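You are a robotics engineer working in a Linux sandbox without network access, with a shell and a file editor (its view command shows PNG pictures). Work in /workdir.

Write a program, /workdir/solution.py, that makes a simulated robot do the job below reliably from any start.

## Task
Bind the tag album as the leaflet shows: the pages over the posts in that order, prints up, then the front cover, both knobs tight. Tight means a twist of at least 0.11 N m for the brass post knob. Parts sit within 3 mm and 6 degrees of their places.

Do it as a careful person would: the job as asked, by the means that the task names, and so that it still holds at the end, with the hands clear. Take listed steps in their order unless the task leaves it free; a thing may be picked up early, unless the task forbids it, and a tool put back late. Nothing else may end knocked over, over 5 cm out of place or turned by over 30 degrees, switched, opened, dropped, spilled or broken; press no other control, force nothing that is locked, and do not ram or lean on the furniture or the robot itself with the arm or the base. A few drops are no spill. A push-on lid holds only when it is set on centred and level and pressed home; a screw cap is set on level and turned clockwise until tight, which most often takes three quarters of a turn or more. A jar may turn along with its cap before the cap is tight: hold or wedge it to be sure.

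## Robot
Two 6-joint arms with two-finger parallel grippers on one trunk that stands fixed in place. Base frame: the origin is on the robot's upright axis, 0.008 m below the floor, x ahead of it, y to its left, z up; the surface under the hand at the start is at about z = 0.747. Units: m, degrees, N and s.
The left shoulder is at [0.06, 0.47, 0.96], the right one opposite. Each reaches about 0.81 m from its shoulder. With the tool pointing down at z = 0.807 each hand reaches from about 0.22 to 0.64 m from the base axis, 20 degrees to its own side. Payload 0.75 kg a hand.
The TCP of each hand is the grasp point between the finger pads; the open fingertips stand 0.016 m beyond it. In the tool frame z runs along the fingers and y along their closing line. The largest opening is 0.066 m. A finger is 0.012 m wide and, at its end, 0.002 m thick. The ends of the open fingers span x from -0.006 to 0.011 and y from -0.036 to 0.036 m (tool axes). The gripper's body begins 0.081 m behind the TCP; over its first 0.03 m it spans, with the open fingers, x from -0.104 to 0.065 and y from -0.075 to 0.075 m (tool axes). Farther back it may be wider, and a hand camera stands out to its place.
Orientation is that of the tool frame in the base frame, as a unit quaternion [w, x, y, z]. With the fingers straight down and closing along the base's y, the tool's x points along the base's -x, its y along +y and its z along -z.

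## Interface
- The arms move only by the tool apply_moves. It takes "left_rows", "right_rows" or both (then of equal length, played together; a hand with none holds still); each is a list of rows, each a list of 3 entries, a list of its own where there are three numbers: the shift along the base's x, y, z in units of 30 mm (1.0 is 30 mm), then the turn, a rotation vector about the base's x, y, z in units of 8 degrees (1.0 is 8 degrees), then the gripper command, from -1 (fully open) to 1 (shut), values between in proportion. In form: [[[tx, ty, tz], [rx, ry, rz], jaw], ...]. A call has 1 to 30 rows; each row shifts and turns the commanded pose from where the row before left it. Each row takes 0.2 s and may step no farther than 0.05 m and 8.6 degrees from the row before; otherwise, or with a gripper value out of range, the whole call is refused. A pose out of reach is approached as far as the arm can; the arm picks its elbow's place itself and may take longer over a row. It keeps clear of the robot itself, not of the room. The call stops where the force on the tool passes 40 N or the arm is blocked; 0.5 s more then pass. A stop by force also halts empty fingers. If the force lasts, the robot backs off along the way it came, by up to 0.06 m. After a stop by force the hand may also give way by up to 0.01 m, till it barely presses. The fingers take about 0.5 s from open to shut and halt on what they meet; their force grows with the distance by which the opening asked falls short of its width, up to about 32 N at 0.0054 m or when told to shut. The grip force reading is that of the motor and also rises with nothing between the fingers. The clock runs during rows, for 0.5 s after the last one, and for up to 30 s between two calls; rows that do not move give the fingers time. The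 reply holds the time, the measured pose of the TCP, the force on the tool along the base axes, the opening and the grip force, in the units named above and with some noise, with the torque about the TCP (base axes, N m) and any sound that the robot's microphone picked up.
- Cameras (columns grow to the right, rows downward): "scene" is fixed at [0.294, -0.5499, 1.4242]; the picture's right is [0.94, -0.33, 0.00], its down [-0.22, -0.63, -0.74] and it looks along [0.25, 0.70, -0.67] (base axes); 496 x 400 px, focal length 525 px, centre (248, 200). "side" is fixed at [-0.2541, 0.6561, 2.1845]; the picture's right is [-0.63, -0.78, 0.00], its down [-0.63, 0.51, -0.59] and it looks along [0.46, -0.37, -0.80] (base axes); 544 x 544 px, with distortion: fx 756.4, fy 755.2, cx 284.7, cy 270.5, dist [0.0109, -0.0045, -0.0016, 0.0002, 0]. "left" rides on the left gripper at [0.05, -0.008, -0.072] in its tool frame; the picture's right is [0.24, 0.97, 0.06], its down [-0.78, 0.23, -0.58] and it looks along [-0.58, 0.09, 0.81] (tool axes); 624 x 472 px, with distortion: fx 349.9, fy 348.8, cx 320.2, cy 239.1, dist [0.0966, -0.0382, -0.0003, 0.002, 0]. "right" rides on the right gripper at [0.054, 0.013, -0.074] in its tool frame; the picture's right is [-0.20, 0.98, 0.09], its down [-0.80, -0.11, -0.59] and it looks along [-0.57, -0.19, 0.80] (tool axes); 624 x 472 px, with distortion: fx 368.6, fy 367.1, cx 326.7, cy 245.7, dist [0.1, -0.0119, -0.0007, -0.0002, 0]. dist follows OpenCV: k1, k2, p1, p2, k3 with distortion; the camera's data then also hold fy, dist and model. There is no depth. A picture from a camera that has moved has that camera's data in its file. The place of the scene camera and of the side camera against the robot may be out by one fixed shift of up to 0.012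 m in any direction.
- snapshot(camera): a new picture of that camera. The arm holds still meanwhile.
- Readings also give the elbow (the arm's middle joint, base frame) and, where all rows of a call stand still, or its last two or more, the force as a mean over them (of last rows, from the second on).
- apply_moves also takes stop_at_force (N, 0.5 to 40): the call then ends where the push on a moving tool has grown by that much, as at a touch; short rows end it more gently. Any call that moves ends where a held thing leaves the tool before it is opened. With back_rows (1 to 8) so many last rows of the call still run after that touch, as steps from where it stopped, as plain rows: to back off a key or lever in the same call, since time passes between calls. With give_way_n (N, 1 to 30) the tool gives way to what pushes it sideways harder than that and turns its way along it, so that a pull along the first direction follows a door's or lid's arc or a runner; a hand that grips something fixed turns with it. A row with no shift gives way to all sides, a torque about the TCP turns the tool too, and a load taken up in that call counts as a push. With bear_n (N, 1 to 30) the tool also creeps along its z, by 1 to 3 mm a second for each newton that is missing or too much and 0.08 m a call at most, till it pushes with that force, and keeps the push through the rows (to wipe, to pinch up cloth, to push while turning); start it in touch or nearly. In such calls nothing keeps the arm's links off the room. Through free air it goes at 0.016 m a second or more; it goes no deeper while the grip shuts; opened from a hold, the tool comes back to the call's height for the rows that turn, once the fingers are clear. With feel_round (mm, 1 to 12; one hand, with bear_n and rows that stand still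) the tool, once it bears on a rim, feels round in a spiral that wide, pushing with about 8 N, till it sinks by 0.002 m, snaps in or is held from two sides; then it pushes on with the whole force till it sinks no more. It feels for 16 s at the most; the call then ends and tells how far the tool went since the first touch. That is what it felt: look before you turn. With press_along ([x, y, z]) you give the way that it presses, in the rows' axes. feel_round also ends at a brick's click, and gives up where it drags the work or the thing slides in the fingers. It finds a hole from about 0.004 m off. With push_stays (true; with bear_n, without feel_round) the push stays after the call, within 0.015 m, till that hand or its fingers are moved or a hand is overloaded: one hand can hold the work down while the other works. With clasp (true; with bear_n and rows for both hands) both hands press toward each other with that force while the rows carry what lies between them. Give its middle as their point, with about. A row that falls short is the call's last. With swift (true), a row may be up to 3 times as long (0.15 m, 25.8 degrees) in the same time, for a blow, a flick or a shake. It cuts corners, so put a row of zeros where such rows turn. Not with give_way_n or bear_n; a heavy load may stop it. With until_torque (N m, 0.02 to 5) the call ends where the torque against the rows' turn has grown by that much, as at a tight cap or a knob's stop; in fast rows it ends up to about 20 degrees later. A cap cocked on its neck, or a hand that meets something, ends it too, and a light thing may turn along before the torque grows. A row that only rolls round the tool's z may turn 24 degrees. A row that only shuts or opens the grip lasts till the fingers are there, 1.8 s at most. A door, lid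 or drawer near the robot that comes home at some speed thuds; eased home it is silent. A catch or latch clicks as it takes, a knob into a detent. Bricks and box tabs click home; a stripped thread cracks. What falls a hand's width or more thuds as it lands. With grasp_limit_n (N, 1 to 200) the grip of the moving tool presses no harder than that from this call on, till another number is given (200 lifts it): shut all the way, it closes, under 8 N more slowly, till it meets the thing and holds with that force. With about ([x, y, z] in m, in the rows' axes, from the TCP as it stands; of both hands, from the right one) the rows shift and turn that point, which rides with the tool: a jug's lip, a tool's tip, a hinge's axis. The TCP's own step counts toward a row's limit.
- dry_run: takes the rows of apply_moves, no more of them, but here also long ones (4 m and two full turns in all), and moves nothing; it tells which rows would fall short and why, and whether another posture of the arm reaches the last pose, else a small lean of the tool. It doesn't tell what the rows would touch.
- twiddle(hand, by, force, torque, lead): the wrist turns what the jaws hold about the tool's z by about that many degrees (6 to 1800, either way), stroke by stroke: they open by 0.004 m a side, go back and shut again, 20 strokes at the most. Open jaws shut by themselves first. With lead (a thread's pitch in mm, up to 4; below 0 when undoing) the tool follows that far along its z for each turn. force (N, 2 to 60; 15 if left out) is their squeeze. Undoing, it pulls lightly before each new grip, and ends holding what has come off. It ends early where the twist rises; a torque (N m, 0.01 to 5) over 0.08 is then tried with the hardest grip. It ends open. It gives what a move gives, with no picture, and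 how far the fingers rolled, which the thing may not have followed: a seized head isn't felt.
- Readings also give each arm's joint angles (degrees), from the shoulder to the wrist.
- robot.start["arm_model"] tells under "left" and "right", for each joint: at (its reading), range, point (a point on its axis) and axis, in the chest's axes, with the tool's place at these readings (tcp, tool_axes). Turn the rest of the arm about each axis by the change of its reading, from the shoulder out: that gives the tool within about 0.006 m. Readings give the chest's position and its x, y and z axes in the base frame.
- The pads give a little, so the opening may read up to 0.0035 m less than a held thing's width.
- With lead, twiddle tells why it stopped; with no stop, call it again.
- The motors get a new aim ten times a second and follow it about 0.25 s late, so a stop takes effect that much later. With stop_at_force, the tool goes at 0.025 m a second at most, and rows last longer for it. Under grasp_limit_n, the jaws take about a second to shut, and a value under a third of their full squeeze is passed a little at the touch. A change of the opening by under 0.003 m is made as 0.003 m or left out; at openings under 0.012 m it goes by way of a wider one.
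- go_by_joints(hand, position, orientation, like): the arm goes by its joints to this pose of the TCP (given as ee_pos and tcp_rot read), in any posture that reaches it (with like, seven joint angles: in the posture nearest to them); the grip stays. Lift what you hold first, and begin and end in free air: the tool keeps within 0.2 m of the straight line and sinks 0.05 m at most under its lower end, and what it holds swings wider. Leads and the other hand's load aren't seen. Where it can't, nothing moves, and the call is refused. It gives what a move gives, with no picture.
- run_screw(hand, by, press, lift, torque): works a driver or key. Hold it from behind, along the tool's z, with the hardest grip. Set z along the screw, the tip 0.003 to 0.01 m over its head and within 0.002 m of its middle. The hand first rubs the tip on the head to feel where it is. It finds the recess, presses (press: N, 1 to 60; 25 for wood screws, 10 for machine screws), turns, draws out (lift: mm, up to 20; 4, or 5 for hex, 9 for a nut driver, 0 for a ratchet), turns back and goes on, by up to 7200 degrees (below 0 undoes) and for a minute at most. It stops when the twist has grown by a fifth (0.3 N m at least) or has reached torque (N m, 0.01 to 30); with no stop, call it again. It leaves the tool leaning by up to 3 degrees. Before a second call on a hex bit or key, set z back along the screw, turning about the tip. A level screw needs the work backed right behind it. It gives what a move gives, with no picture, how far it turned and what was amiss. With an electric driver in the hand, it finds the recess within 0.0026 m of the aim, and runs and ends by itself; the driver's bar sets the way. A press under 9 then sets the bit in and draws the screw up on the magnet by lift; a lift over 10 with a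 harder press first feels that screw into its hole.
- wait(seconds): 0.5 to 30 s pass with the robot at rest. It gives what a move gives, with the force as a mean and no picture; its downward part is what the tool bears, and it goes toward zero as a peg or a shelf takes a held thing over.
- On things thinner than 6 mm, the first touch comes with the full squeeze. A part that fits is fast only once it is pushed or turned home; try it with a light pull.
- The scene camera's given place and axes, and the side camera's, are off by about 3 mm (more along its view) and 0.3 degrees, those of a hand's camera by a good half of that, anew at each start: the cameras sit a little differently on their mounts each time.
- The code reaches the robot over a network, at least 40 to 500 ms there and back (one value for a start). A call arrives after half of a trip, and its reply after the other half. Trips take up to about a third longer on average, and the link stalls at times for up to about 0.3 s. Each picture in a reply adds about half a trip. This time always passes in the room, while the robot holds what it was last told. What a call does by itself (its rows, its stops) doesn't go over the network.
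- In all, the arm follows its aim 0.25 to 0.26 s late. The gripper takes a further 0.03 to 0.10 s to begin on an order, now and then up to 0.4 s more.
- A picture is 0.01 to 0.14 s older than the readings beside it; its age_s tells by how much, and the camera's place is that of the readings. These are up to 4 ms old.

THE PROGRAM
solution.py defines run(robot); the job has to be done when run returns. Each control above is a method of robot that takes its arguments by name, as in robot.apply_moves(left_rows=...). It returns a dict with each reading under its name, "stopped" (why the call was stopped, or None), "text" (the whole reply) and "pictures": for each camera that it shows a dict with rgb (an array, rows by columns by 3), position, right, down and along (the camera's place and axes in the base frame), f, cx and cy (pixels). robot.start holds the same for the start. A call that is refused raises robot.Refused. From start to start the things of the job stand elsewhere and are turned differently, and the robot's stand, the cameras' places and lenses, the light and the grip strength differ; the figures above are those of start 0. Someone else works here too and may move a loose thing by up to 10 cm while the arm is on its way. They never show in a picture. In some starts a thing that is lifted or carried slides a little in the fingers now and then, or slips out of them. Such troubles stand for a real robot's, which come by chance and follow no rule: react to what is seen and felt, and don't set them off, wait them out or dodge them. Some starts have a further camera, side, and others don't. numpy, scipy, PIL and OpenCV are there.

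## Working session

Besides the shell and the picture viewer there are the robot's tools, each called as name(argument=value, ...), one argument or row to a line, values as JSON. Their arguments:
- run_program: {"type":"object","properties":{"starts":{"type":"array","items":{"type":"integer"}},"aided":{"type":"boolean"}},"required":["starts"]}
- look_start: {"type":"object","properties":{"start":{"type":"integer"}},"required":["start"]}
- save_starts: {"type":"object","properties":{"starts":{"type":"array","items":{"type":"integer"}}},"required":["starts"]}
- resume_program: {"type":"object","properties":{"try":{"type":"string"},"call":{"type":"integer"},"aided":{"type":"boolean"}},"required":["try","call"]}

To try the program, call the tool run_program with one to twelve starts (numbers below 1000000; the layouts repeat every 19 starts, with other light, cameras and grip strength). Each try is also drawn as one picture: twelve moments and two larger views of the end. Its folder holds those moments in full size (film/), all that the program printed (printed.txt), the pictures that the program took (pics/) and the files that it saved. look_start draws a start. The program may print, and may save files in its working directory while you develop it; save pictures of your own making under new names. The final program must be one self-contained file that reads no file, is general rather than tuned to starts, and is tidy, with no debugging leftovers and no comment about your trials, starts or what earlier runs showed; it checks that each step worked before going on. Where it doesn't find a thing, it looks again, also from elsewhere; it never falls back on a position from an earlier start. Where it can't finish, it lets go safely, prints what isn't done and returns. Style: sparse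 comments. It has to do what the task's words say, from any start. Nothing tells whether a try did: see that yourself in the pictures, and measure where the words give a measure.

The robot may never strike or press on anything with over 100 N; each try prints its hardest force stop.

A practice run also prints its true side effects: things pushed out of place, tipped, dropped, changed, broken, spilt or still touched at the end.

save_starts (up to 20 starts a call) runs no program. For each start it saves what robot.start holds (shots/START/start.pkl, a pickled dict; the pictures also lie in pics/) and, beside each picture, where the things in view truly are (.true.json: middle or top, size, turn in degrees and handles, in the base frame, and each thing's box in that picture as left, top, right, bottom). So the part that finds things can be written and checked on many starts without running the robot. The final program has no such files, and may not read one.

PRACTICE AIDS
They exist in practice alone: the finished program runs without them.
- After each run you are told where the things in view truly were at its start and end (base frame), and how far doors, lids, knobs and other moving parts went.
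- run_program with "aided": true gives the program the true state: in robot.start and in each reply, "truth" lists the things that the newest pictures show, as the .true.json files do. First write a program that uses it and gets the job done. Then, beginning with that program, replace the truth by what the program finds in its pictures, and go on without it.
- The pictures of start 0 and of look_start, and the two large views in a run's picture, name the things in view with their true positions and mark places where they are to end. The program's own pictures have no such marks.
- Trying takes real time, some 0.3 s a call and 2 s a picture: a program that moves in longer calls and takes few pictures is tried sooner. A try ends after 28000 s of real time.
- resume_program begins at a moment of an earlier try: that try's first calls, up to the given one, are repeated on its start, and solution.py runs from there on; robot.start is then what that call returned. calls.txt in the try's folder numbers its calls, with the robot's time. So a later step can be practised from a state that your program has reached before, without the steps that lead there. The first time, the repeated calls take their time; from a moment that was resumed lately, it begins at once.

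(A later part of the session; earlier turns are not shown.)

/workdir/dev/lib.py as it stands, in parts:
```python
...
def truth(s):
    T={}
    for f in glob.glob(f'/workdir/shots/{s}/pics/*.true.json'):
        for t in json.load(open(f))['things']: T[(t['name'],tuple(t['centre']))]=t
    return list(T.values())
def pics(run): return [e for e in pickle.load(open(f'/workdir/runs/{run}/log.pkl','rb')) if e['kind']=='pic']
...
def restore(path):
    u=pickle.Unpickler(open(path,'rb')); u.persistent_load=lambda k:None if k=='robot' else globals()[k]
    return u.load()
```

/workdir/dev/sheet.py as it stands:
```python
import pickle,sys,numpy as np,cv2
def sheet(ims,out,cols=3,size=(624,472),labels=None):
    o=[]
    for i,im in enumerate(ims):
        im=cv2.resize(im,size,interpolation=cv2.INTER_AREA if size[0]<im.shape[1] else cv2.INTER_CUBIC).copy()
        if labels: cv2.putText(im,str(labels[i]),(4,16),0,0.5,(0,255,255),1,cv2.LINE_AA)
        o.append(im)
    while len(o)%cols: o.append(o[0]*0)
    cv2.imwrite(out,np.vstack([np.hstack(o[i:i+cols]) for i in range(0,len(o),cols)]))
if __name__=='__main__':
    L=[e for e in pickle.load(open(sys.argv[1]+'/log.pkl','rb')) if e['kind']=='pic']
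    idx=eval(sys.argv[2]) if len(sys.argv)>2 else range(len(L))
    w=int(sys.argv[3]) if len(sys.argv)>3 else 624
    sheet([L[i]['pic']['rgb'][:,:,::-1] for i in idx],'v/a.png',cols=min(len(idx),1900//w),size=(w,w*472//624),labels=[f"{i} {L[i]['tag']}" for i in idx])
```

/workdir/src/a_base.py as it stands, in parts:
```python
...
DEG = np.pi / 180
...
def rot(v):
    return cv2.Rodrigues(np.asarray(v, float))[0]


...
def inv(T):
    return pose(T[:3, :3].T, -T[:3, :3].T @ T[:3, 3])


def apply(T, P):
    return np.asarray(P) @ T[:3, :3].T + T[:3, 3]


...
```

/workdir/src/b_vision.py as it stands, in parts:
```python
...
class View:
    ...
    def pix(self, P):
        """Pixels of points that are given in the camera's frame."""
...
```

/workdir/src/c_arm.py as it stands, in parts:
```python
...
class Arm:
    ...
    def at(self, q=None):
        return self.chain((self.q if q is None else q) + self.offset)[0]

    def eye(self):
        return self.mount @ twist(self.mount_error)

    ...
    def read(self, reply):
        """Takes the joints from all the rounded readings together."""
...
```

```bash
cd /workdir && cat src/f_job.py
```

```text
# ---------------------------------------------------------------- the job

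TIPS = Z * TIP
RACK, CLEAR = 19 * MM, 72 * MM
EDGE_FORCE = 16


def raised(T, dz):
    return shift(z=dz) @ T


def edge_grasps(depth, most_lean, offsets=(0,), skews=(0,)):
    """Hand poses, in a flat part's frame, that take it by its long edges; the easiest come first."""
    options = itertools.product(range(0, most_lean + 1, 2), offsets, skews, (-1, 1))
    for lean, offset, skew, side in sorted(options, key=lambda o: o[0] + 0.2 * o[1] + 0.3 * abs(o[2])):
        yield hand_pose([0, -side * offset * MM, -depth], (90 * side + skew) * DEG, lean * DEG) @ shift(z=-TIP)


class Job:
    def __init__(self, robot):
        self.robot = robot
        self.arms = left, right = [Arm(robot, 'left'), Arm(robot, 'right')]
        left.other, right.other = right, left
        self.scene = Scene(self.arms)
        self.table, self.album, self.stack = 0.75, None, []

    @property
    def scale(self):
        return self.scene.scale

    def height(self):
        return sum(part.shape.thick for part in self.stack) * self.scale

    def posts(self):
        return [body * self.scale for body in post_bodies(self.height() / self.scale)]

    # ------------------------------------------------------------ moving and looking

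    def aloft(self, arm, T):
        """This pose, raised till the fingertips clear everything on the table."""
        return arm.within_reach(raised(T, max(self.table + CLEAR - apply(T, TIPS)[2], 0)))

    def dismiss(self, arm):
        """Queues the arm's way out of the middle."""
        if not arm.queue and arm.at()[1, 3] * arm.sign < 0.27:
            here = self.aloft(arm, arm.at())
            arm.plan(arm.route(here, hand_pose([0.36, arm.sign * 0.33, self.table + 0.16])))

    def travel(self, arm, T, speed=1.0):
        """Goes to a high pose by way of the clear height, with the other arm out of the way."""
        if arm.queue:
            arm.play()
        self.dismiss(arm.other)
        way = np.linspace(arm.at()[:2, 3], T[:2, 3], 8)
        if arm.other.queue and norm(way - arm.other.at()[:2, 3]).min() < 0.26:
            arm.other.play()
        here = arm.at()
        if apply(here, TIPS)[2] < self.table + CLEAR - 12 * MM:
            arm.go(self.aloft(arm, here), speed=0.4)
        arm.go(T, speed=speed)

    def facing(self, arm, target, height, yaw=0.0, lean=0.0):
        """A hand pose whose camera has the target in the free part of its picture."""
        T = hand_pose(np.r_[target[:2], self.table + height], yaw, lean)
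        eye = T @ arm.eye()
        ray = eye[:3, :3] @ [0, -0.25, 1]
        hit = eye[:3, 3] + ray * (target[2] - eye[2, 3]) / ray[2]
        return arm.within_reach(shift(*(target - hit)) @ T)

    def vantages(self, arm, T, points, held=None):
        """Poses near T, turned like it, from which the points show beside the fingers and what they hold."""
        view = arm.lens
        view.hidden[:] = 0
        arm.blot_fingers(view, arm.width)
        if held is not None:
            view.blot(view.hidden, apply(inv(arm.eye()) @ held, SLAB * self.scale), 2)
        free = cv2.distanceTransform(np.pad(1 - view.hidden[1:-1, 1:-1], 1), cv2.DIST_L2, 3)
        span = np.arange(-0.14, 0.141, 0.01)
        moves = np.array(list(itertools.product(span, span, (0, 0.02, 0.045))))
        moves = moves[norm(apply(T, arm.wrist) + moves - arm.shoulder) < REACH]
        room = view.sample(view.pix(apply(inv(T @ arm.eye()), points - moves[:, None])), free)
        score = np.minimum(room, 30).mean(1) + np.minimum(room.min(1), 30) / 2 - 60 * norm(moves * [1, 1, 2])
        while len(moves):
            best = moves[np.argmax(score)]
            if arm.can(shift(*best) @ T):
                yield shift(*best) @ T
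            apart = norm(moves - best) > 0.04
            moves, score = moves[apart], score[apart]

    # ------------------------------------------------------------ survey

    def note(self, arm):
        view = arm.look()
        self.scene.note(arm, view, find_prints(view))
        self.views.append((arm, arm.q, view))
        if self.scene.parts:
            self.table = np.median([p.T[2, 3] for p in self.scene.parts]) - RACK

    def survey(self):
        """Calibrates both arms on the parts as they lie."""
        self.views = []
        rounds = ((0.23, 0, 0), (0.13, 0, 28), (0.11, 0, -18), (0.1, -75, 0), (0.1, 0, 0), (0.1, 80, 0), (0.1, 160, 0))
        for height, yaw, lean in rounds:
            for arm in self.arms:
                mine = [p.T[:3, 3] for p in self.scene.parts if p.T[1, 3] * arm.sign > 0]
                focus = np.mean(mine, 0) if mine else np.array([0.5, 0.2 * arm.sign, self.table])
                focus[:2] = min(focus[0], 0.52), arm.sign * max(arm.sign * focus[1], 0.18)
                arm.plan(arm.route(self.facing(arm, focus, height, -arm.sign * yaw * DEG, lean * DEG)))
            self.arms[0].play()
            for arm in self.arms:
                self.note(arm)
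        for arm in self.arms:
            for y, height, yaw in ((0.04, 0.17, 0), (0.02, 0.12, 45)):
                self.travel(arm, hand_pose([0.42, arm.sign * y, self.table + height], -arm.sign * yaw * DEG))
                self.note(arm)
            arm.mask_margin = 5
        for arm, q, view in self.views:
            view.T = arm.at(q) @ arm.eye()

    def name_parts(self):
        latest = list(dict.fromkeys(sighting[2] for sighting in self.scene.sightings[::-1]))
        pages = []
        for part in latest:
            if part.shape is PAGE and all(abs(wrap(part.hue - p.hue)) > 10 * DEG for p in pages):
                pages.append(part)
        misses = np.abs(wrap(np.array([p.hue for p in pages])[:, None] - np.array(list(HUES.values())) * DEG))
        for i, k in zip(*linear_sum_assignment(misses ** 2)):
            pages[i].name = f'the {list(HUES)[k]} page'
        self.pages = [p for p in pages if p.name]
        self.front = next((p for p in latest if p.shape is FRONT), None)
        if self.front:
            self.front.name = 'the front cover'

    # ------------------------------------------------------------ finding things

    def fit_album(self, view, T):
        """The album's pose, if the picture shows its posts and its top layer near this pose."""
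        shape, up = self.stack[-1].shape if self.stack else BACK, self.height()
        posts = BrassFit([view], self.posts(), T, slack(10, 2, 0.1, 10))
        if not posts.good:
            return None
        top = Fit(view, shape, self.scene.seen(view, raised(posts.T, up)), (8, 5, 3, 2.5),
                  POST_H - up / self.scale, slack(3, 2, 0.5, 3))
        return levelled(posts.T) if top.good else None

    def spot_album(self, view):
        z = self.table + BACK.thick * self.scale
        middle = z + (self.height() + POST_H * self.scale) / 2
        eye = view.T[:3, 3]
        spots = [eye + ray * (middle - eye[2]) / ray[2] for ray, _ in brass_spots(view) if ray[2] < -0.3]
        for a, b in itertools.permutations(spots, 2):
            if abs(norm(a - b) - 62 * MM * self.scale) < 9 * MM:
                T = flat(np.r_[(a + b)[:2] / 2, z], np.arctan2(b[0] - a[0], a[1] - b[1])) @ shift(18.5 * MM * self.scale)
                T = self.fit_album(view, T)
                if T is not None:
                    return T
        return None

    def spot(self, part, view):
        """Updates a loose part's pose from a picture; tells whether it shows there."""
        if part is self.album:
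            T = None if part.T is None else self.fit_album(view, part.T)
            T = self.spot_album(view) if T is None else T
        else:
            fits = [Fit(view, part.shape, self.scene.seen(view, part.T), loose=slack(10, 4, 3, 10))]
            if not (fits[0].good and fits[0].share > 0.75 and part.resembles(fits[0])):
                fits = [f for f in find_prints(view) if part.resembles(f)]
            T = self.scene.placed(view, fits[0]) if fits else None
            if fits and tilt_of(T) < 3 * DEG:
                T = self.scene.resting(view, fits[0])
        if T is not None:
            part.T = T
        return T is not None

    def search(self, found, near=None):
        """Looks over the table, nearest places first, till found(view) is true."""
        places = [np.array([x, y, self.table]) for x in (0.33, 0.52) for y in (0.01, -0.2, 0.2, -0.4, 0.4)]
        if near is not None:
            places = [np.r_[near[:2], self.table]] + sorted(places, key=lambda p: norm(p - near))
        for height, yaw in ((0.17, 0), (0.13, 70)):
            for place in places:
                arm = self.arms[int(place[1] < 0)]
                T = self.facing(arm, place, height, -arm.sign * yaw * DEG)
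                if arm.can(T):
                    self.travel(arm, T)
                    if found(arm.look()):
                        return True
        return False

    def find(self, part):
        if not self.search(lambda view: self.spot(part, view), None if part.T is None else part.T[:3, 3]):
            raise Trouble(f'{part.name} is nowhere to be seen')

    # ------------------------------------------------------------ handling flat parts

    def lies_flat(self, part):
        return part.T[2, 3] < self.table + RACK - 3.5 * MM or part.moved

    def choose(self, part, grasps, goals=lambda arm: [()]):
        """The first grasp with which an arm reaches the part and all the poses of one of its goals."""
        arms = sorted(self.arms, key=lambda a: norm(a.shoulder - part.T[:3, 3]))
        for grasp in grasps:
            for arm in arms:
                if arm.can(part.T @ grasp):
                    for goal in goals(arm):
                        if all(arm.can(T @ grasp) for T in goal):
                            return arm, grasp, goal
        return None

    def lower(self, arm, T, point, within, hover=14 * MM):
        """Brings a point of the tool to where a swing of the shoulder leads it to pose T."""
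        arm.go(arm.above(T, point, hover), speed=0.5)
        return arm.aim(T, point, within)

    def sink(self, arm, point, z, press=0.0):
        for _ in range(3):
            if arm.swing(point, z - press, True) < z + 1.2 * MM:
                return True
        return False

    def in_hand(self, arm, part, held, view=None):
        """The held part's pose in the tool's frame."""
        view = view or arm.look()
        posts = POST_H if part is self.album else 0.0
        for tip in (0, 10, -10, 25, -25):
            guess = shift(z=TIP) @ pose(rot(Y * tip * DEG)) @ shift(z=-TIP) @ held
            fit = Fit(view, part.shape, self.scene.seen(view, arm.at() @ guess), (24, 14, 8, 5, 3, 2.5), posts)
            if fit.good and arm.width > 40 * MM:
                part.T = self.scene.placed(view, fit)
                return inv(arm.at()) @ part.T
        raise Trouble(f'{part.name} is not in the hand')

    def take(self, part, arm, grasp):
        """Picks a flat part up and gives its pose in the tool's frame."""
        planned = part.T
        for n, T in zip(range(3), self.vantages(arm, self.aloft(arm, part.T @ grasp), apply(part.T, part.shape.corners))):
            self.travel(arm, T)
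            if self.spot(part, arm.look()):
                break
        else:
            self.find(part)
        if np.any(np.abs(step_to(planned, part.T)) > slack(6, 4, 4, 6)):
            raise Trouble(f'{part.name} has moved')
        goal = part.T @ grasp
        arm.go(self.aloft(arm, goal))
        self.lower(arm, goal, TIPS, 1.2 * MM)
        view = arm.look()
        planned = part.T
        if not self.spot(part, view) or np.any(np.abs(step_to(planned, part.T)) > slack(2.5, 4, 4, 4)):
            raise Trouble(f'{part.name} has moved')
        if not self.sink(arm, TIPS, apply(part.T @ grasp, TIPS)[2], 1.5 * MM * self.lies_flat(part)):
            print('not deep enough')
        held = inv(arm.at()) @ part.T
        arm.grip(0, EDGE_FORCE)
        arm.go(self.aloft(arm, arm.at()), speed=0.3)
        return self.in_hand(arm, part, squared(held))

    def put(self, arm, part, held, T):
        """Lays a held flat part on the table."""
        self.travel(arm, self.aloft(arm, T @ inv(held)), 0.7)
        held = self.in_hand(arm, part, held)
        goal = T @ inv(held)
        arm.go(arm.above(goal, TIPS, 10 * MM), speed=0.4)
        self.sink(arm, TIPS, max(apply(goal, TIPS)[2], self.table + 6 * MM * abs(goal[2, 0])))
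        arm.grip(OPEN)
        part.T, part.moved = flat(np.r_[(arm.at() @ held)[:2, 3], T[2, 3]], yaw_of(arm.at() @ held)), True

    def shift_part(self, part, places):
        depth = part.shape.thick * self.scale if self.lies_flat(part) else 6.5 * MM
        z = self.table + part.shape.thick * self.scale
        plan = self.choose(part, edge_grasps(depth, 46, (0, 18, 33), (0, -7, 7, -13, 13)),
                           lambda arm: [[flat(np.r_[place, z], yaw)] for place, yaw in places(arm)])
        if plan is None:
            raise Trouble(f'{part.name} is out of reach')
        arm, grasp, (goal,) = plan
        self.put(arm, part, self.take(part, arm, grasp), goal)

    def bring_album(self):
        yaws = sorted((90 * DEG, -90 * DEG), key=lambda yaw: abs(wrap(yaw - yaw_of(self.album.T))))
        self.shift_part(self.album, lambda arm: [((0.3, 0), yaw) for yaw in yaws])

    def see_posts(self, arm, part, held):
        """Measures the posts, and the part in the hand, in one picture."""
        points = np.vstack([apply(self.album.T, HOLES * self.scale + Z * z) for z in (self.height(), POST_H * self.scale)])
        over = self.aloft(arm, self.album.T @ inv(held))
        for n, T in zip(range(4), self.vantages(arm, over, points, held)):
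            self.travel(arm, T, 0.7)
            view = arm.look()
            held = self.in_hand(arm, part, held, view)
            view.blot(view.hidden, apply(inv(view.T) @ part.T, SLAB * self.scale), 2)
            posts = BrassFit([view], self.posts(), self.album.T, slack(8, 1.5, 0.1, 8), (20, 12, 8, 5, 3, 3))
            print('   posts', posts.good, posts.hits, posts.share, step_to(self.album.T, posts.T) / slack(1, 1, 1, 1))
            if posts.good:
                self.album.T = levelled(posts.T)
                return held
        raise Trouble('the posts are not where they were')

    def thread(self, arm, part, held):
        """Slides a held part over the posts and down to the stack."""
        s = self.scale
        for _ in range(3):
            held = self.see_posts(arm, part, held)
            tips = self.album.T[2, 3] + POST_H * s
            entry = raised(self.album.T, (POST_H + part.shape.thick) * s - 0.5 * MM)
            point = apply(held, HOLES.mean(0) * s)
            self.lower(arm, entry @ inv(held), point, 0.6 * MM, 9 * MM)
            arm.swing(point, tips - 3 * MM, True)
            old = held
            held = self.in_hand(arm, part, held)
            print('   holes', (apply(part.T, HOLES * s)[:, 2] - tips) / MM, 'slid', untwist(inv(old) @ held) / slack(1, 1, 1, 1))
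            if apply(part.T, HOLES * s)[:, 2].max() < tips + 1.5 * MM:
                break
        else:
            raise Trouble(f'{part.name} does not go over the posts')
        goal = raised(self.album.T, self.height() + part.shape.thick * s) @ inv(held)
        floor = self.album.T[2, 3] + self.height() + 6 * MM * abs(goal[2, 0])
        goal = raised(goal, max(floor - apply(goal, TIPS)[2], 0) + 1 * MM)
        arm.go(goal, speed=0.15, touching=True)
        print('   bottom', step_to(goal, arm.at()) / slack(1, 1, 1, 1))
        arm.grip(OPEN)
        self.stack.append(part)
        arm.go(self.aloft(arm, arm.at()), speed=0.4)
        old = self.album.T
        ok = self.spot(self.album, arm.look())
        print('   check', ok, step_to(old, self.album.T) / slack(1, 1, 1, 1))

    def bind(self, part):
        depth = part.shape.thick * self.scale if self.lies_flat(part) else 6.5 * MM
        plan = self.choose(part, edge_grasps(depth, 26), lambda arm: [[self.album.T, raised(self.album.T, 0.06)]])
        if plan is None:
            self.shift_part(part, lambda arm: [((0.3, arm.sign * 0.14), yaw * DEG) for yaw in
                                               sorted((90, -90), key=lambda y: abs(wrap(y * DEG - yaw_of(part.T))))])
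            raise Trouble('staged')
        arm, grasp, _ = plan
        held = self.take(part, arm, grasp)
        print('   held', untwist(grasp @ held) / slack(1, 1, 1, 1), 'lean', np.arccos(-grasp[2, 2]) / DEG)
        self.thread(arm, part, held)


def squared(held):
    """A flat part's pose in the tool's frame once the jaws have centred it."""
    x = Y * np.sign(held[1, 0])
    y = unit(np.cross(held[:3, 2], x))
    return pose(np.c_[x, y, np.cross(x, y)], held[:3, 3] * [1, 0, 1])
```

```bash
cd /workdir && cat dev/hooks.py dev/x2.py dev/lib.py dev/show.py dev/build.sh
```

```text
# ================================================================ development hooks
import pickle, time, traceback
np.set_printoptions(precision=2, suppress=True, linewidth=200)
LOG = []
class Spy:
    def __init__(s, robot):
        s.robot, s.start, s.Refused, s.n, s.last = robot, robot.start, robot.Refused, 0, robot.start
    def __getattr__(s, name):
        def call(**kw):
            r = getattr(s.robot, name)(**kw); s.n += 1
            if 'clock' in r and 'left_ee_pos' in r: s.last = r
            s.reply = r
            if name != 'snapshot': LOG.append(dict(kind=name, n=s.n, r={a: b for a, b in r.items() if a != 'pictures'}))
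            if r.get('stopped') or 'sound' in r.get('text', ''): print('   !!', s.n, name, r.get('stopped'), [l for l in r['text'].split('\n') if not l.startswith(('left', 'right', 'chest', 'clock'))])
            return r
        return call
_look = Arm.look
def look(self, tag=None):
    v = _look(self)
    tag = tag or '/'.join(f.name for f in traceback.extract_stack()[-3:-1])
    LOG.append(dict(kind='pic', n=self.robot.n, side=self.side, cam=self.side, tag=f'{self.robot.n} {tag}', q=self.q.copy(), T=v.T.copy(), hand=self.at(), eye=self.eye(), hidden=np.packbits(v.hidden), pic=self.robot.reply['pictures'][self.side], truth=self.robot.reply.get('truth'), width=self.width))
    return v
Arm.look = look
Arm.__getstate__ = lambda s: {k: v for k, v in s.__dict__.items() if k != 'robot'}
_aim = Arm.aim
def aim(self, *a, **k):
    n = self.robot.n; m = _aim(self, *a, **k)
    print('   aim', self.robot.n, 'calls', self.robot.n - n, m / [MM, MM, DEG]); return m
Arm.aim = aim
def save(): pickle.dump(LOG, open('log.pkl', 'wb'))
def true(robot, name): return [t for t in robot.reply.get('truth') or [] if name in t['name']]
def tr(robot, name): return [(t['centre'], t.get('yaw'), t.get('tilt')) for t in true(robot, name)]
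class _P(pickle.Pickler):
    def persistent_id(s, o):
        for k in ('PAGE', 'FRONT', 'BACK', 'Arm', 'Scene', 'Part', 'Job', 'Shape', 'Fit', 'View', 'Knob'):
            if o is globals().get(k, _P): return k
        if isinstance(o, Spy): return 'robot'
def keep(state, robot, name):
    _P(open(f'state_{name}.pkl', 'wb')).dump(state); print(f'== state {name} at call {robot.n} clock {robot.last["clock"]}')
def restore(path, robot):
    u = pickle.Unpickler(open(path, 'rb')); u.persistent_load = lambda k: robot if k == 'robot' else globals()[k]
    return u.load()
def tries(f, *a):
    for i in range(4):
        try: return f(*a)
        except Halted: raise
        except Trouble as e: print('TROUBLE', e)
    raise Trouble('gave up')
def run(robot):
    robot = Spy(robot)
    try:
        job = Job(robot); scene = job.scene
        job.survey(); job.name_parts()
        for arm in job.arms: print('off', arm.offset / DEG, 'mount', arm.mount_error / slack(1, 1, 1, 1))
        print('doubt', scene.doubt / np.r_[[DEG] * 6, [MM] * 3, [DEG] * 3], 'misfit', np.percentile(scene.misfits, [50, 90, 100]), len(scene.misfits), scene.scale, job.table)
        job.album = Part(BACK, None, 'the back cover')
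        any(job.spot(job.album, v) for _, _, v in job.views[::-1]); job.views = []
        for p in scene.parts + [job.album]: print(p.name, p.T[:3, 3] / MM, round(yaw_of(p.T) / DEG, 1), len(p.tints))
        for arm in job.arms[::-1]:
            job.travel(arm, hand_pose([.42, arm.sign * .08, 1.02], 0, 60 * DEG)); arm.look('leaflet')
        q = arm.q
        for i in range(3): arm.read(robot.wait(seconds=.5)); print((arm.q - q) / DEG)
        keep(job, robot, 'survey')
        tries(job.bring_album); keep(job, robot, 'album')
        for name in 'blue yellow red green pink purple orange front'.split():
            part = [p for p in job.pages + [job.front] if name in p.name][0]
            tries(job.bind, part); print(tr(robot, name), tr(robot, 'back')); keep(job, robot, name)
    finally:
        save()
import pickle,sys,time,json,glob
sys.path.insert(0,'/workdir/dev')
from sheet import sheet
for _f in sorted(glob.glob('/workdir/src/[a-z]_*.py')): exec(compile(open(_f).read(),_f,'exec'))
np.set_printoptions(precision=2,suppress=True,linewidth=220)
def draw(im,view,T,P,col=(0,255,255),k=1):
    for u in (view.pix(apply(T,P))+.5)*k-.5:
        if np.abs(u).max()<5000: cv2.circle(im,tuple(np.rint(u*16).astype(int)),12,col,-1,cv2.LINE_AA,4)
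def truth(s):
    T={}
    for f in glob.glob(f'/workdir/shots/{s}/pics/*.true.json'):
        for t in json.load(open(f))['things']: T[(t['name'],tuple(t['centre']))]=t
    return list(T.values())
def pics(run): return [e for e in pickle.load(open(f'/workdir/runs/{run}/log.pkl','rb')) if e['kind']=='pic']
def view_of(e):
    v=View(e['pic'])
    if 'T' in e: v.T=e['T']; v.hidden=np.unpackbits(e['hidden'])[:v.hidden.size].reshape(v.hidden.shape).copy()
    return v
def restore(path):
    u=pickle.Unpickler(open(path,'rb')); u.persistent_load=lambda k:None if k=='robot' else globals()[k]
    return u.load()
exec(open('/workdir/dev/lib.py').read())
A=pics(sys.argv[1]); want=eval(sys.argv[2]); w=int(sys.argv[3]) if len(sys.argv)>3 else 474
E=[e for e in A if e['n'] in want]
sheet([e['pic']['rgb'][:,:,::-1] for e in E],'/workdir/v/a.png',min(len(E),1900//w),(w,w*472//624),[e['tag'] for e in E])
for e in E:
    if len(sys.argv)>4: print(e['tag'],'tips',apply(e['hand'],Z*TIP)/MM,e['width'],[(t['name'][:10],t['centre'],t.get('yaw'),t.get('tilt')) for t in e['truth'] or [] if any(k in t['name'] for k in sys.argv[4:])])
#!/bin/bash
cd /workdir
if [ -z "$1" ]; then cat src/[a-z]_*.py > solution.py; else cat src/[a-z]_*.py dev/hooks.py "$@" > solution.py; fi
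python3 -m py_compile solution.py && wc -l solution.py
```

View /workdir/start0/pics/000_scene.png

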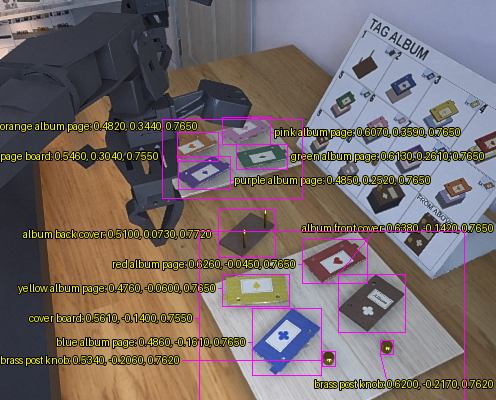

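```bash
cd /workdir && ls runs | tail -20 && ls runs/009_start14 && cat runs/009_start14/printed.txt | head -120 && python3 dev/show.py 009_start14 "range(30,80)" 474
```

```text
002_start0
003_start0
004_start0
004_start10
004_start4
005_start0
005_start5
006_start0
006_start5
008_start0
008_start14
009_start0
009_start14
calls.txt
film
film.png
log.pkl
pics
printed.txt
solution.py
state_album.pkl
state_blue.pkl
state_red.pkl
state_survey.pkl
state_yellow.pkl
off [ 0.77  0.06 -0.08 -1.82  0.47  0.82] mount [ 1.33 -1.79  1.72 -0.14  0.05  0.02]
off [-1.82 -0.16 -0.23  3.97  2.46  3.31] mount [-2.36  0.03  1.09 -0.03  0.08  0.12]
doubt [[0.06 0.14 0.16 0.06 0.14 0.22 0.34 0.5  0.79 0.07 0.13 0.18]
 [0.06 0.14 0.18 0.05 0.13 0.23 0.31 0.55 0.7  0.07 0.13 0.17]] misfit [1.36 1.89 2.47] 40 0.9904455879849207 0.7405677574290331
the orange page [475.8  214.58 759.59] 113.5 5
the yellow page [612.57 237.55 759.06] 98.3 6
the blue page [598.63 338.44 759.23] 101.3 4
the green page [455.35 316.65 759.45] -71.3 4
the purple page [443.11 -87.48 759.55] 77.8 5
the red page [ 598.9  -163.55  760.16] -68.8 7
the pink page [ 447.86 -187.02  760.  ] -74.1 6
the front cover [584.58 -60.78 759.85] 100.8 3
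the back cover [476.68  89.72 744.64] 94.7 0
[-0.   -0.13  0.14 -0.01 -0.07  0.08]
[-0.   -0.13  0.14 -0.01 -0.07  0.08]
[-0.   -0.13  0.14 -0.01 -0.07  0.08]
== state survey at call 41 clock 67.6
   aim 45 calls 0 [ 0.76 -0.5   0.27]
== state album at call 55 clock 89.9
   aim 61 calls 1 [-0.05  0.73 -0.11]
   held [ 0.15  0.27  0.28  0.61  0.22 -0.32] lean 0.0
   posts True [48 46] 0.9791666666666666 [-0.31 -0.21 -0.5  -0.01  0.02  0.61]
   aim 72 calls 3 [ 0.24 -0.54  0.51]
   holes [-3.3  -3.21] slid [ 0.04 -0.05 -0.05 -0.03  0.04  0.07]
   bottom [-0.27  0.75  1.07  0.11 -0.18  0.11]
   check False [0. 0. 0. 0. 0. 0.]
[([0.3, 0.003, 0.744], 91.0, 0)] [([0.304, 0.003, 0.762], 91.0, 0)]
== state blue at call 78 clock 129.5
   aim 82 calls 0 [-0.79 -0.7  -0.15]
   held [ 0.16  0.35  0.56  0.18 -0.14 -0.03] lean 4.000000000000042
   posts True [33 33] 0.6875 [-0.79  0.53 -0.03 -0.01 -0.    0.36]
   aim 91 calls 1 [ 0.57 -0.29 -0.27]
   holes [-2.05 -4.82] slid [ 0.03 -0.25 -0.25  2.47  0.32  0.07]
   bottom [ 0.49 -0.43  0.79  0.22  0.01  0.02]
   check True [ 0.32  0.46  0.13  0.    0.   -0.02]
[([0.3, 0.002, 0.749], 91.0, 0)] [([0.304, 0.003, 0.762], 91.0, 0)]
== state yellow at call 97 clock 161.1
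   aim 101 calls 0 [ 0.06 -0.27 -0.11]
   held [-0.13 -1.44 -0.42  0.12 -0.82 -0.27] lean 10.000000000000012
   posts True [44 41] 0.8854166666666666 [ 0.88  0.43 -0.33  0.   -0.   -0.22]
   aim 112 calls 2 [-0.38 -0.14 -0.15]
   holes [-1.94 -2.4 ] slid [ 0.02  0.   -0.01 -0.04 -0.31 -0.09]
   bottom [-0.17  0.03 -1.13 -0.1   0.04 -0.05]
   check True [-0.1  -0.62 -0.63  0.    0.   -0.14]
[([0.299, 0.002, 0.753], 91.0, 0)] [([0.303, 0.002, 0.762], 91.0, 0)]
== state red at call 118 clock 195.5
   aim 123 calls 1 [ 0.39 -0.12  0.24]
   held [ 0.13  3.19  2.66  0.66 -0.3  -0.04] lean 0.0
   posts True [42 40] 0.8541666666666666 [-1.23 -1.54  0.07  0.    0.01  0.66]
   aim 134 calls 3 [ 0.44 -0.19 -0.21]
   holes [ 4.77 -0.6 ] slid [ 0.08 -0.56 -0.28  5.11  0.03  0.17]
   posts True [43 39] 0.8541666666666666 [-1.64  2.24  0.04 -0.    0.01  0.68]
   aim 141 calls 1 [-0.28  0.19  0.1 ]
   holes [5.03 4.97] slid [ 0.01 -0.08 -0.04  0.29  0.06  0.06]
   posts True [40 39] 0.8229166666666666 [ 0.12  0.17  0.03  0.    0.01 -0.22]
   aim 147 calls 0 [ 0.11  0.33 -0.31]
   holes [5.09 4.27] slid [ 0.08 -0.26 -0.29  0.86 -0.24  0.05]
TROUBLE the green page does not go over the posts
TROUBLE the green page has moved
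TROUBLE the green page has moved
TROUBLE the green page has moved
Traceback (most recent call last):
  File "solution.py", line 1221, in run
    tries(job.bind, part); print(tr(robot, name), tr(robot, 'back')); keep(job, robot, name)
    ~~~~~^^^^^^^^^^^^^^^^
  File "solution.py", line 1202, in tries
    raise Trouble('gave up')
<run_path>.Trouble: gave up
```

View /workdir/v/a.png

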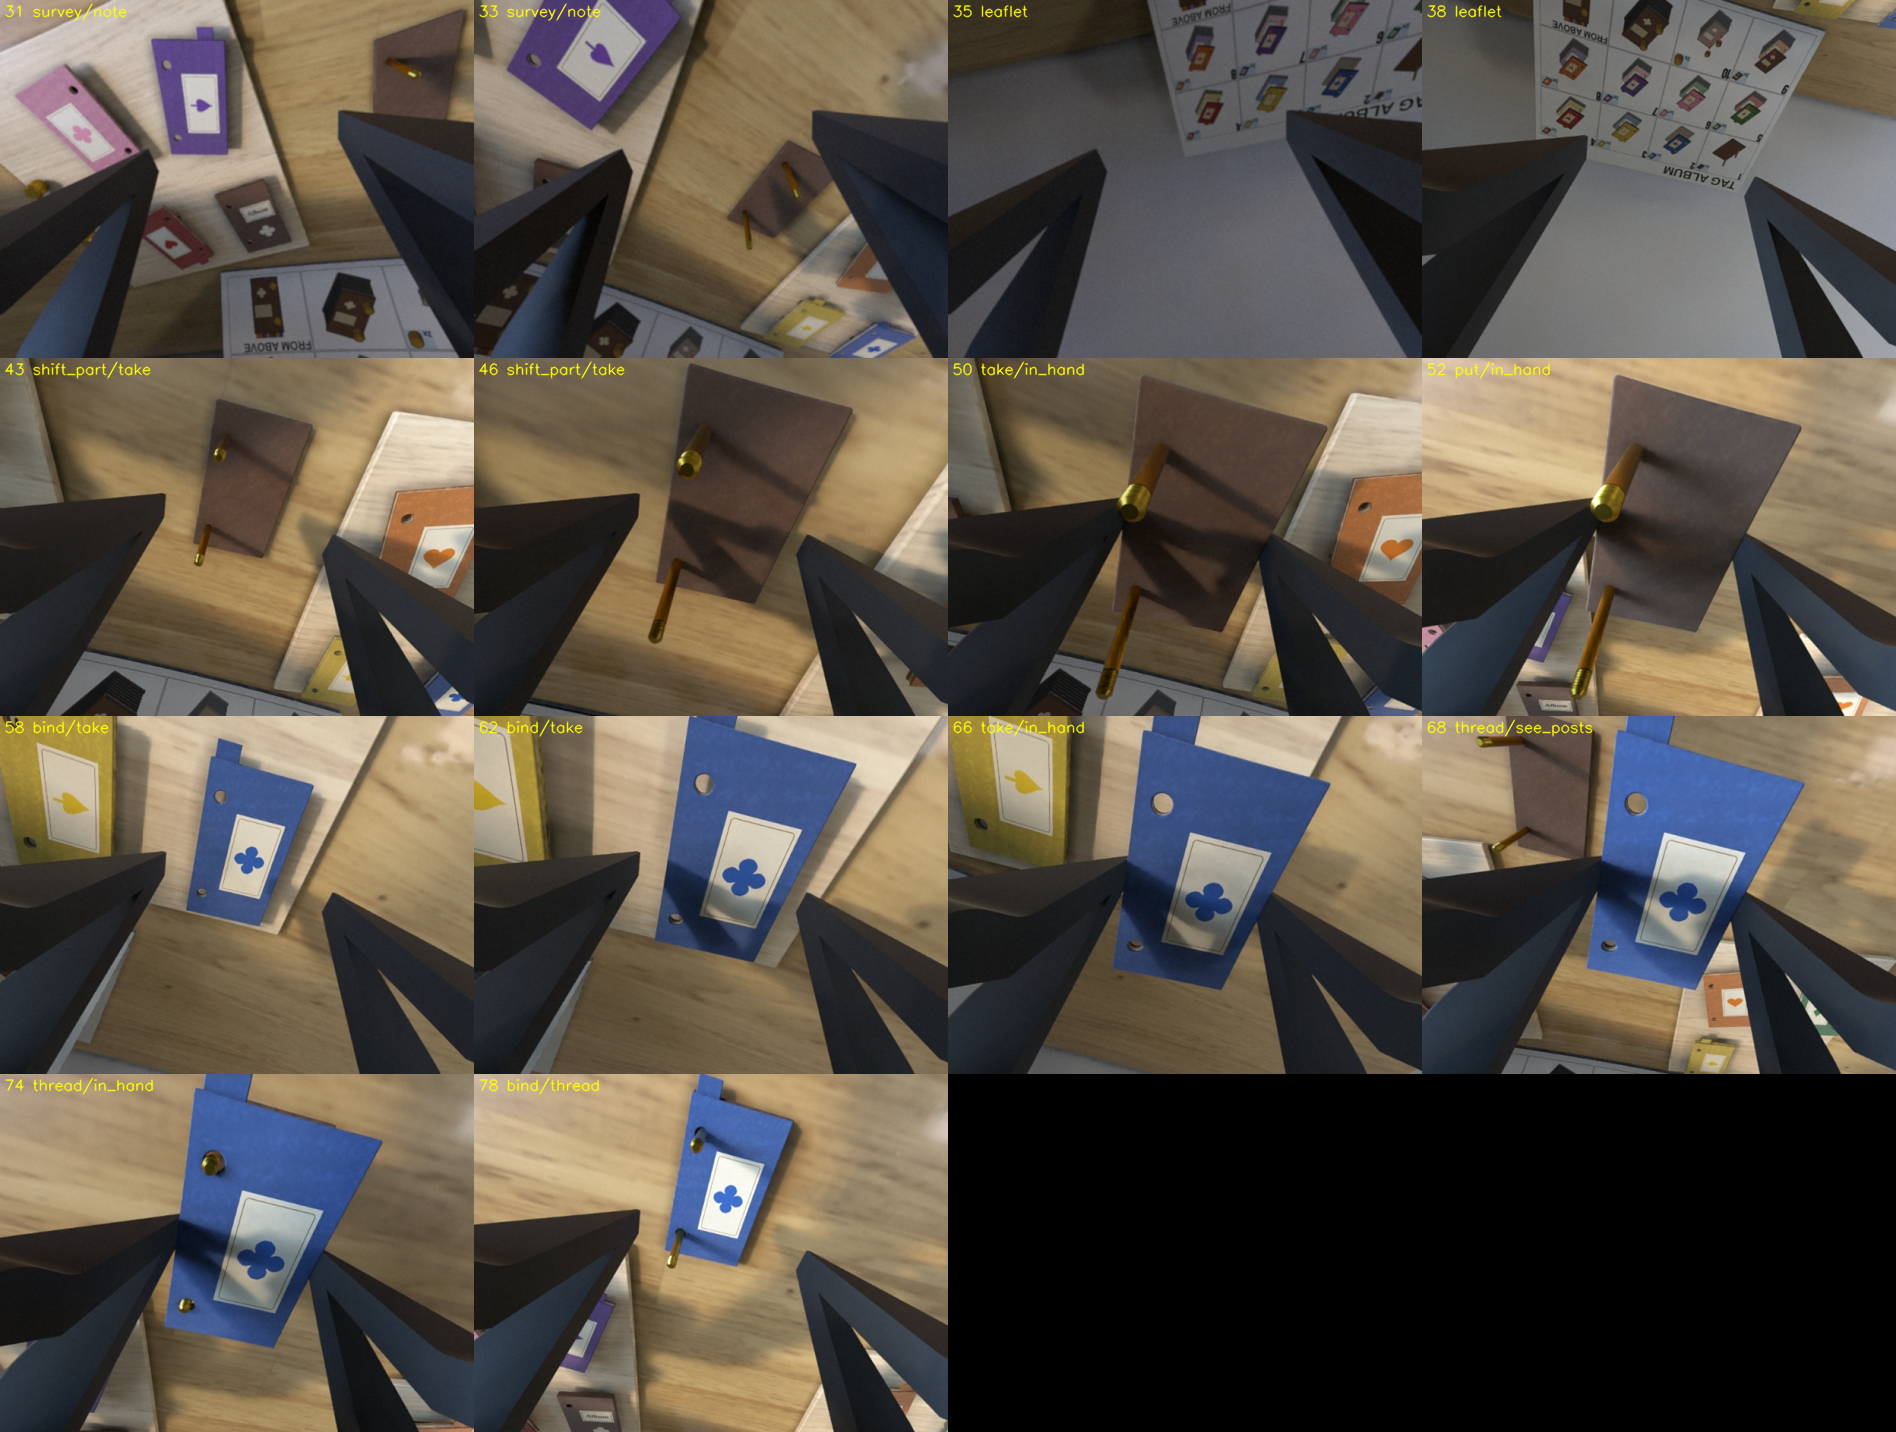

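```bash
cd /workdir && cat > dev/t21.py <<'E'
exec(open('/workdir/dev/lib.py').read())
def rect(t):
    c=np.array(t['centre'][:2]); s=np.array(t['size'][:2])/2; R=rot(Z*t['yaw']*DEG)[:2,:2]
    return (c+(np.array([[-1,-1],[1,-1],[1,1],[-1,1]])*s)@R.T)
im=np.full((700,1500,3),255,np.uint8)
def px(P): return np.int32(np.c_[750-P[:,1]*1000, 850-P[:,0]*1000])
print(truth(0)[0]); print({t['name'] for s in range(19) for t in truth(s)})
for s in range(19):
    for t in truth(s):
        n=t['name']
        col=(200,200,200) if 'board' in n else (0,0,255) if 'back' in n else (0,160,200) if 'knob' in n else None if 'album' in n else (0,200,0)
        if col and 'size' in t and 'yaw' in t: cv2.polylines(im,[px(rect(t))],True,col,1)
for y in (.47,-.47): cv2.circle(im,tuple(px(np.array([[.06,y]]))[0]),587,(255,0,0),1)
for y in (0,.14,-.14): cv2.polylines(im,[px(rect(dict(centre=[.3,y],size=[.11,.06],yaw=0)))],True,(0,0,0),2)
cv2.imwrite('v/a.png',im)
ims=[]
for run in ('009_start14','009_start0'):
    job=restore(f'runs/{run}/state_survey.pkl')
    for e in pics(run):
        arm=job.arms[e['side']=='right']; v=View(e['pic']); v.T=arm.at(e['q'])@arm.eye()
        for t in truth(int(run.split('start')[1])):
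            if 'knob' in t['name']:
                C=apply(inv(v.T),t['centre']); u=v.pix(C).astype(int)
                if C[2]>0 and (u>32).all() and (u<v.size-32).all(): ims.append(cv2.resize(v.rgb[u[1]-32:u[1]+32,u[0]-32:u[0]+32,::-1],(192,192),interpolation=cv2.INTER_CUBIC))
print(len(ims),[t for t in truth(14) if 'knob' in t['name']])
sheet(ims[:27],'v/b.png',9,(192,192),['']*27)
E
python3 dev/t21.py
```

```text
{'name': 'album back cover', 'centre': [0.51, 0.073, 0.772], 'size': [0.055, 0.096, 0.048], 'yaw': 124.0, 'tilt': 0, 'foot_top_z': [0.747, 0.796], 'box': [80, 54, 194, 146]}
{'green album page', 'album back cover', 'pink album page', 'orange album page', 'blue album page', 'purple album page', 'yellow t-shirt', 'page board', 'cover board', 'album front cover', 'red album page', 'yellow album page', 'brass post knob', 'leaflet'}
47 [{'name': 'brass post knob', 'centre': [0.585, -0.26, 0.752], 'size': [0.017, 0.017, 0.014], 'yaw': -171.0, 'tilt': 0, 'foot_top_z': [0.745, 0.759]}, {'name': 'brass post knob', 'centre': [0.505, -0.273, 0.752], 'size': [0.017, 0.017, 0.014], 'yaw': 73.0, 'tilt': 0, 'foot_top_z': [0.745, 0.759]}]
```

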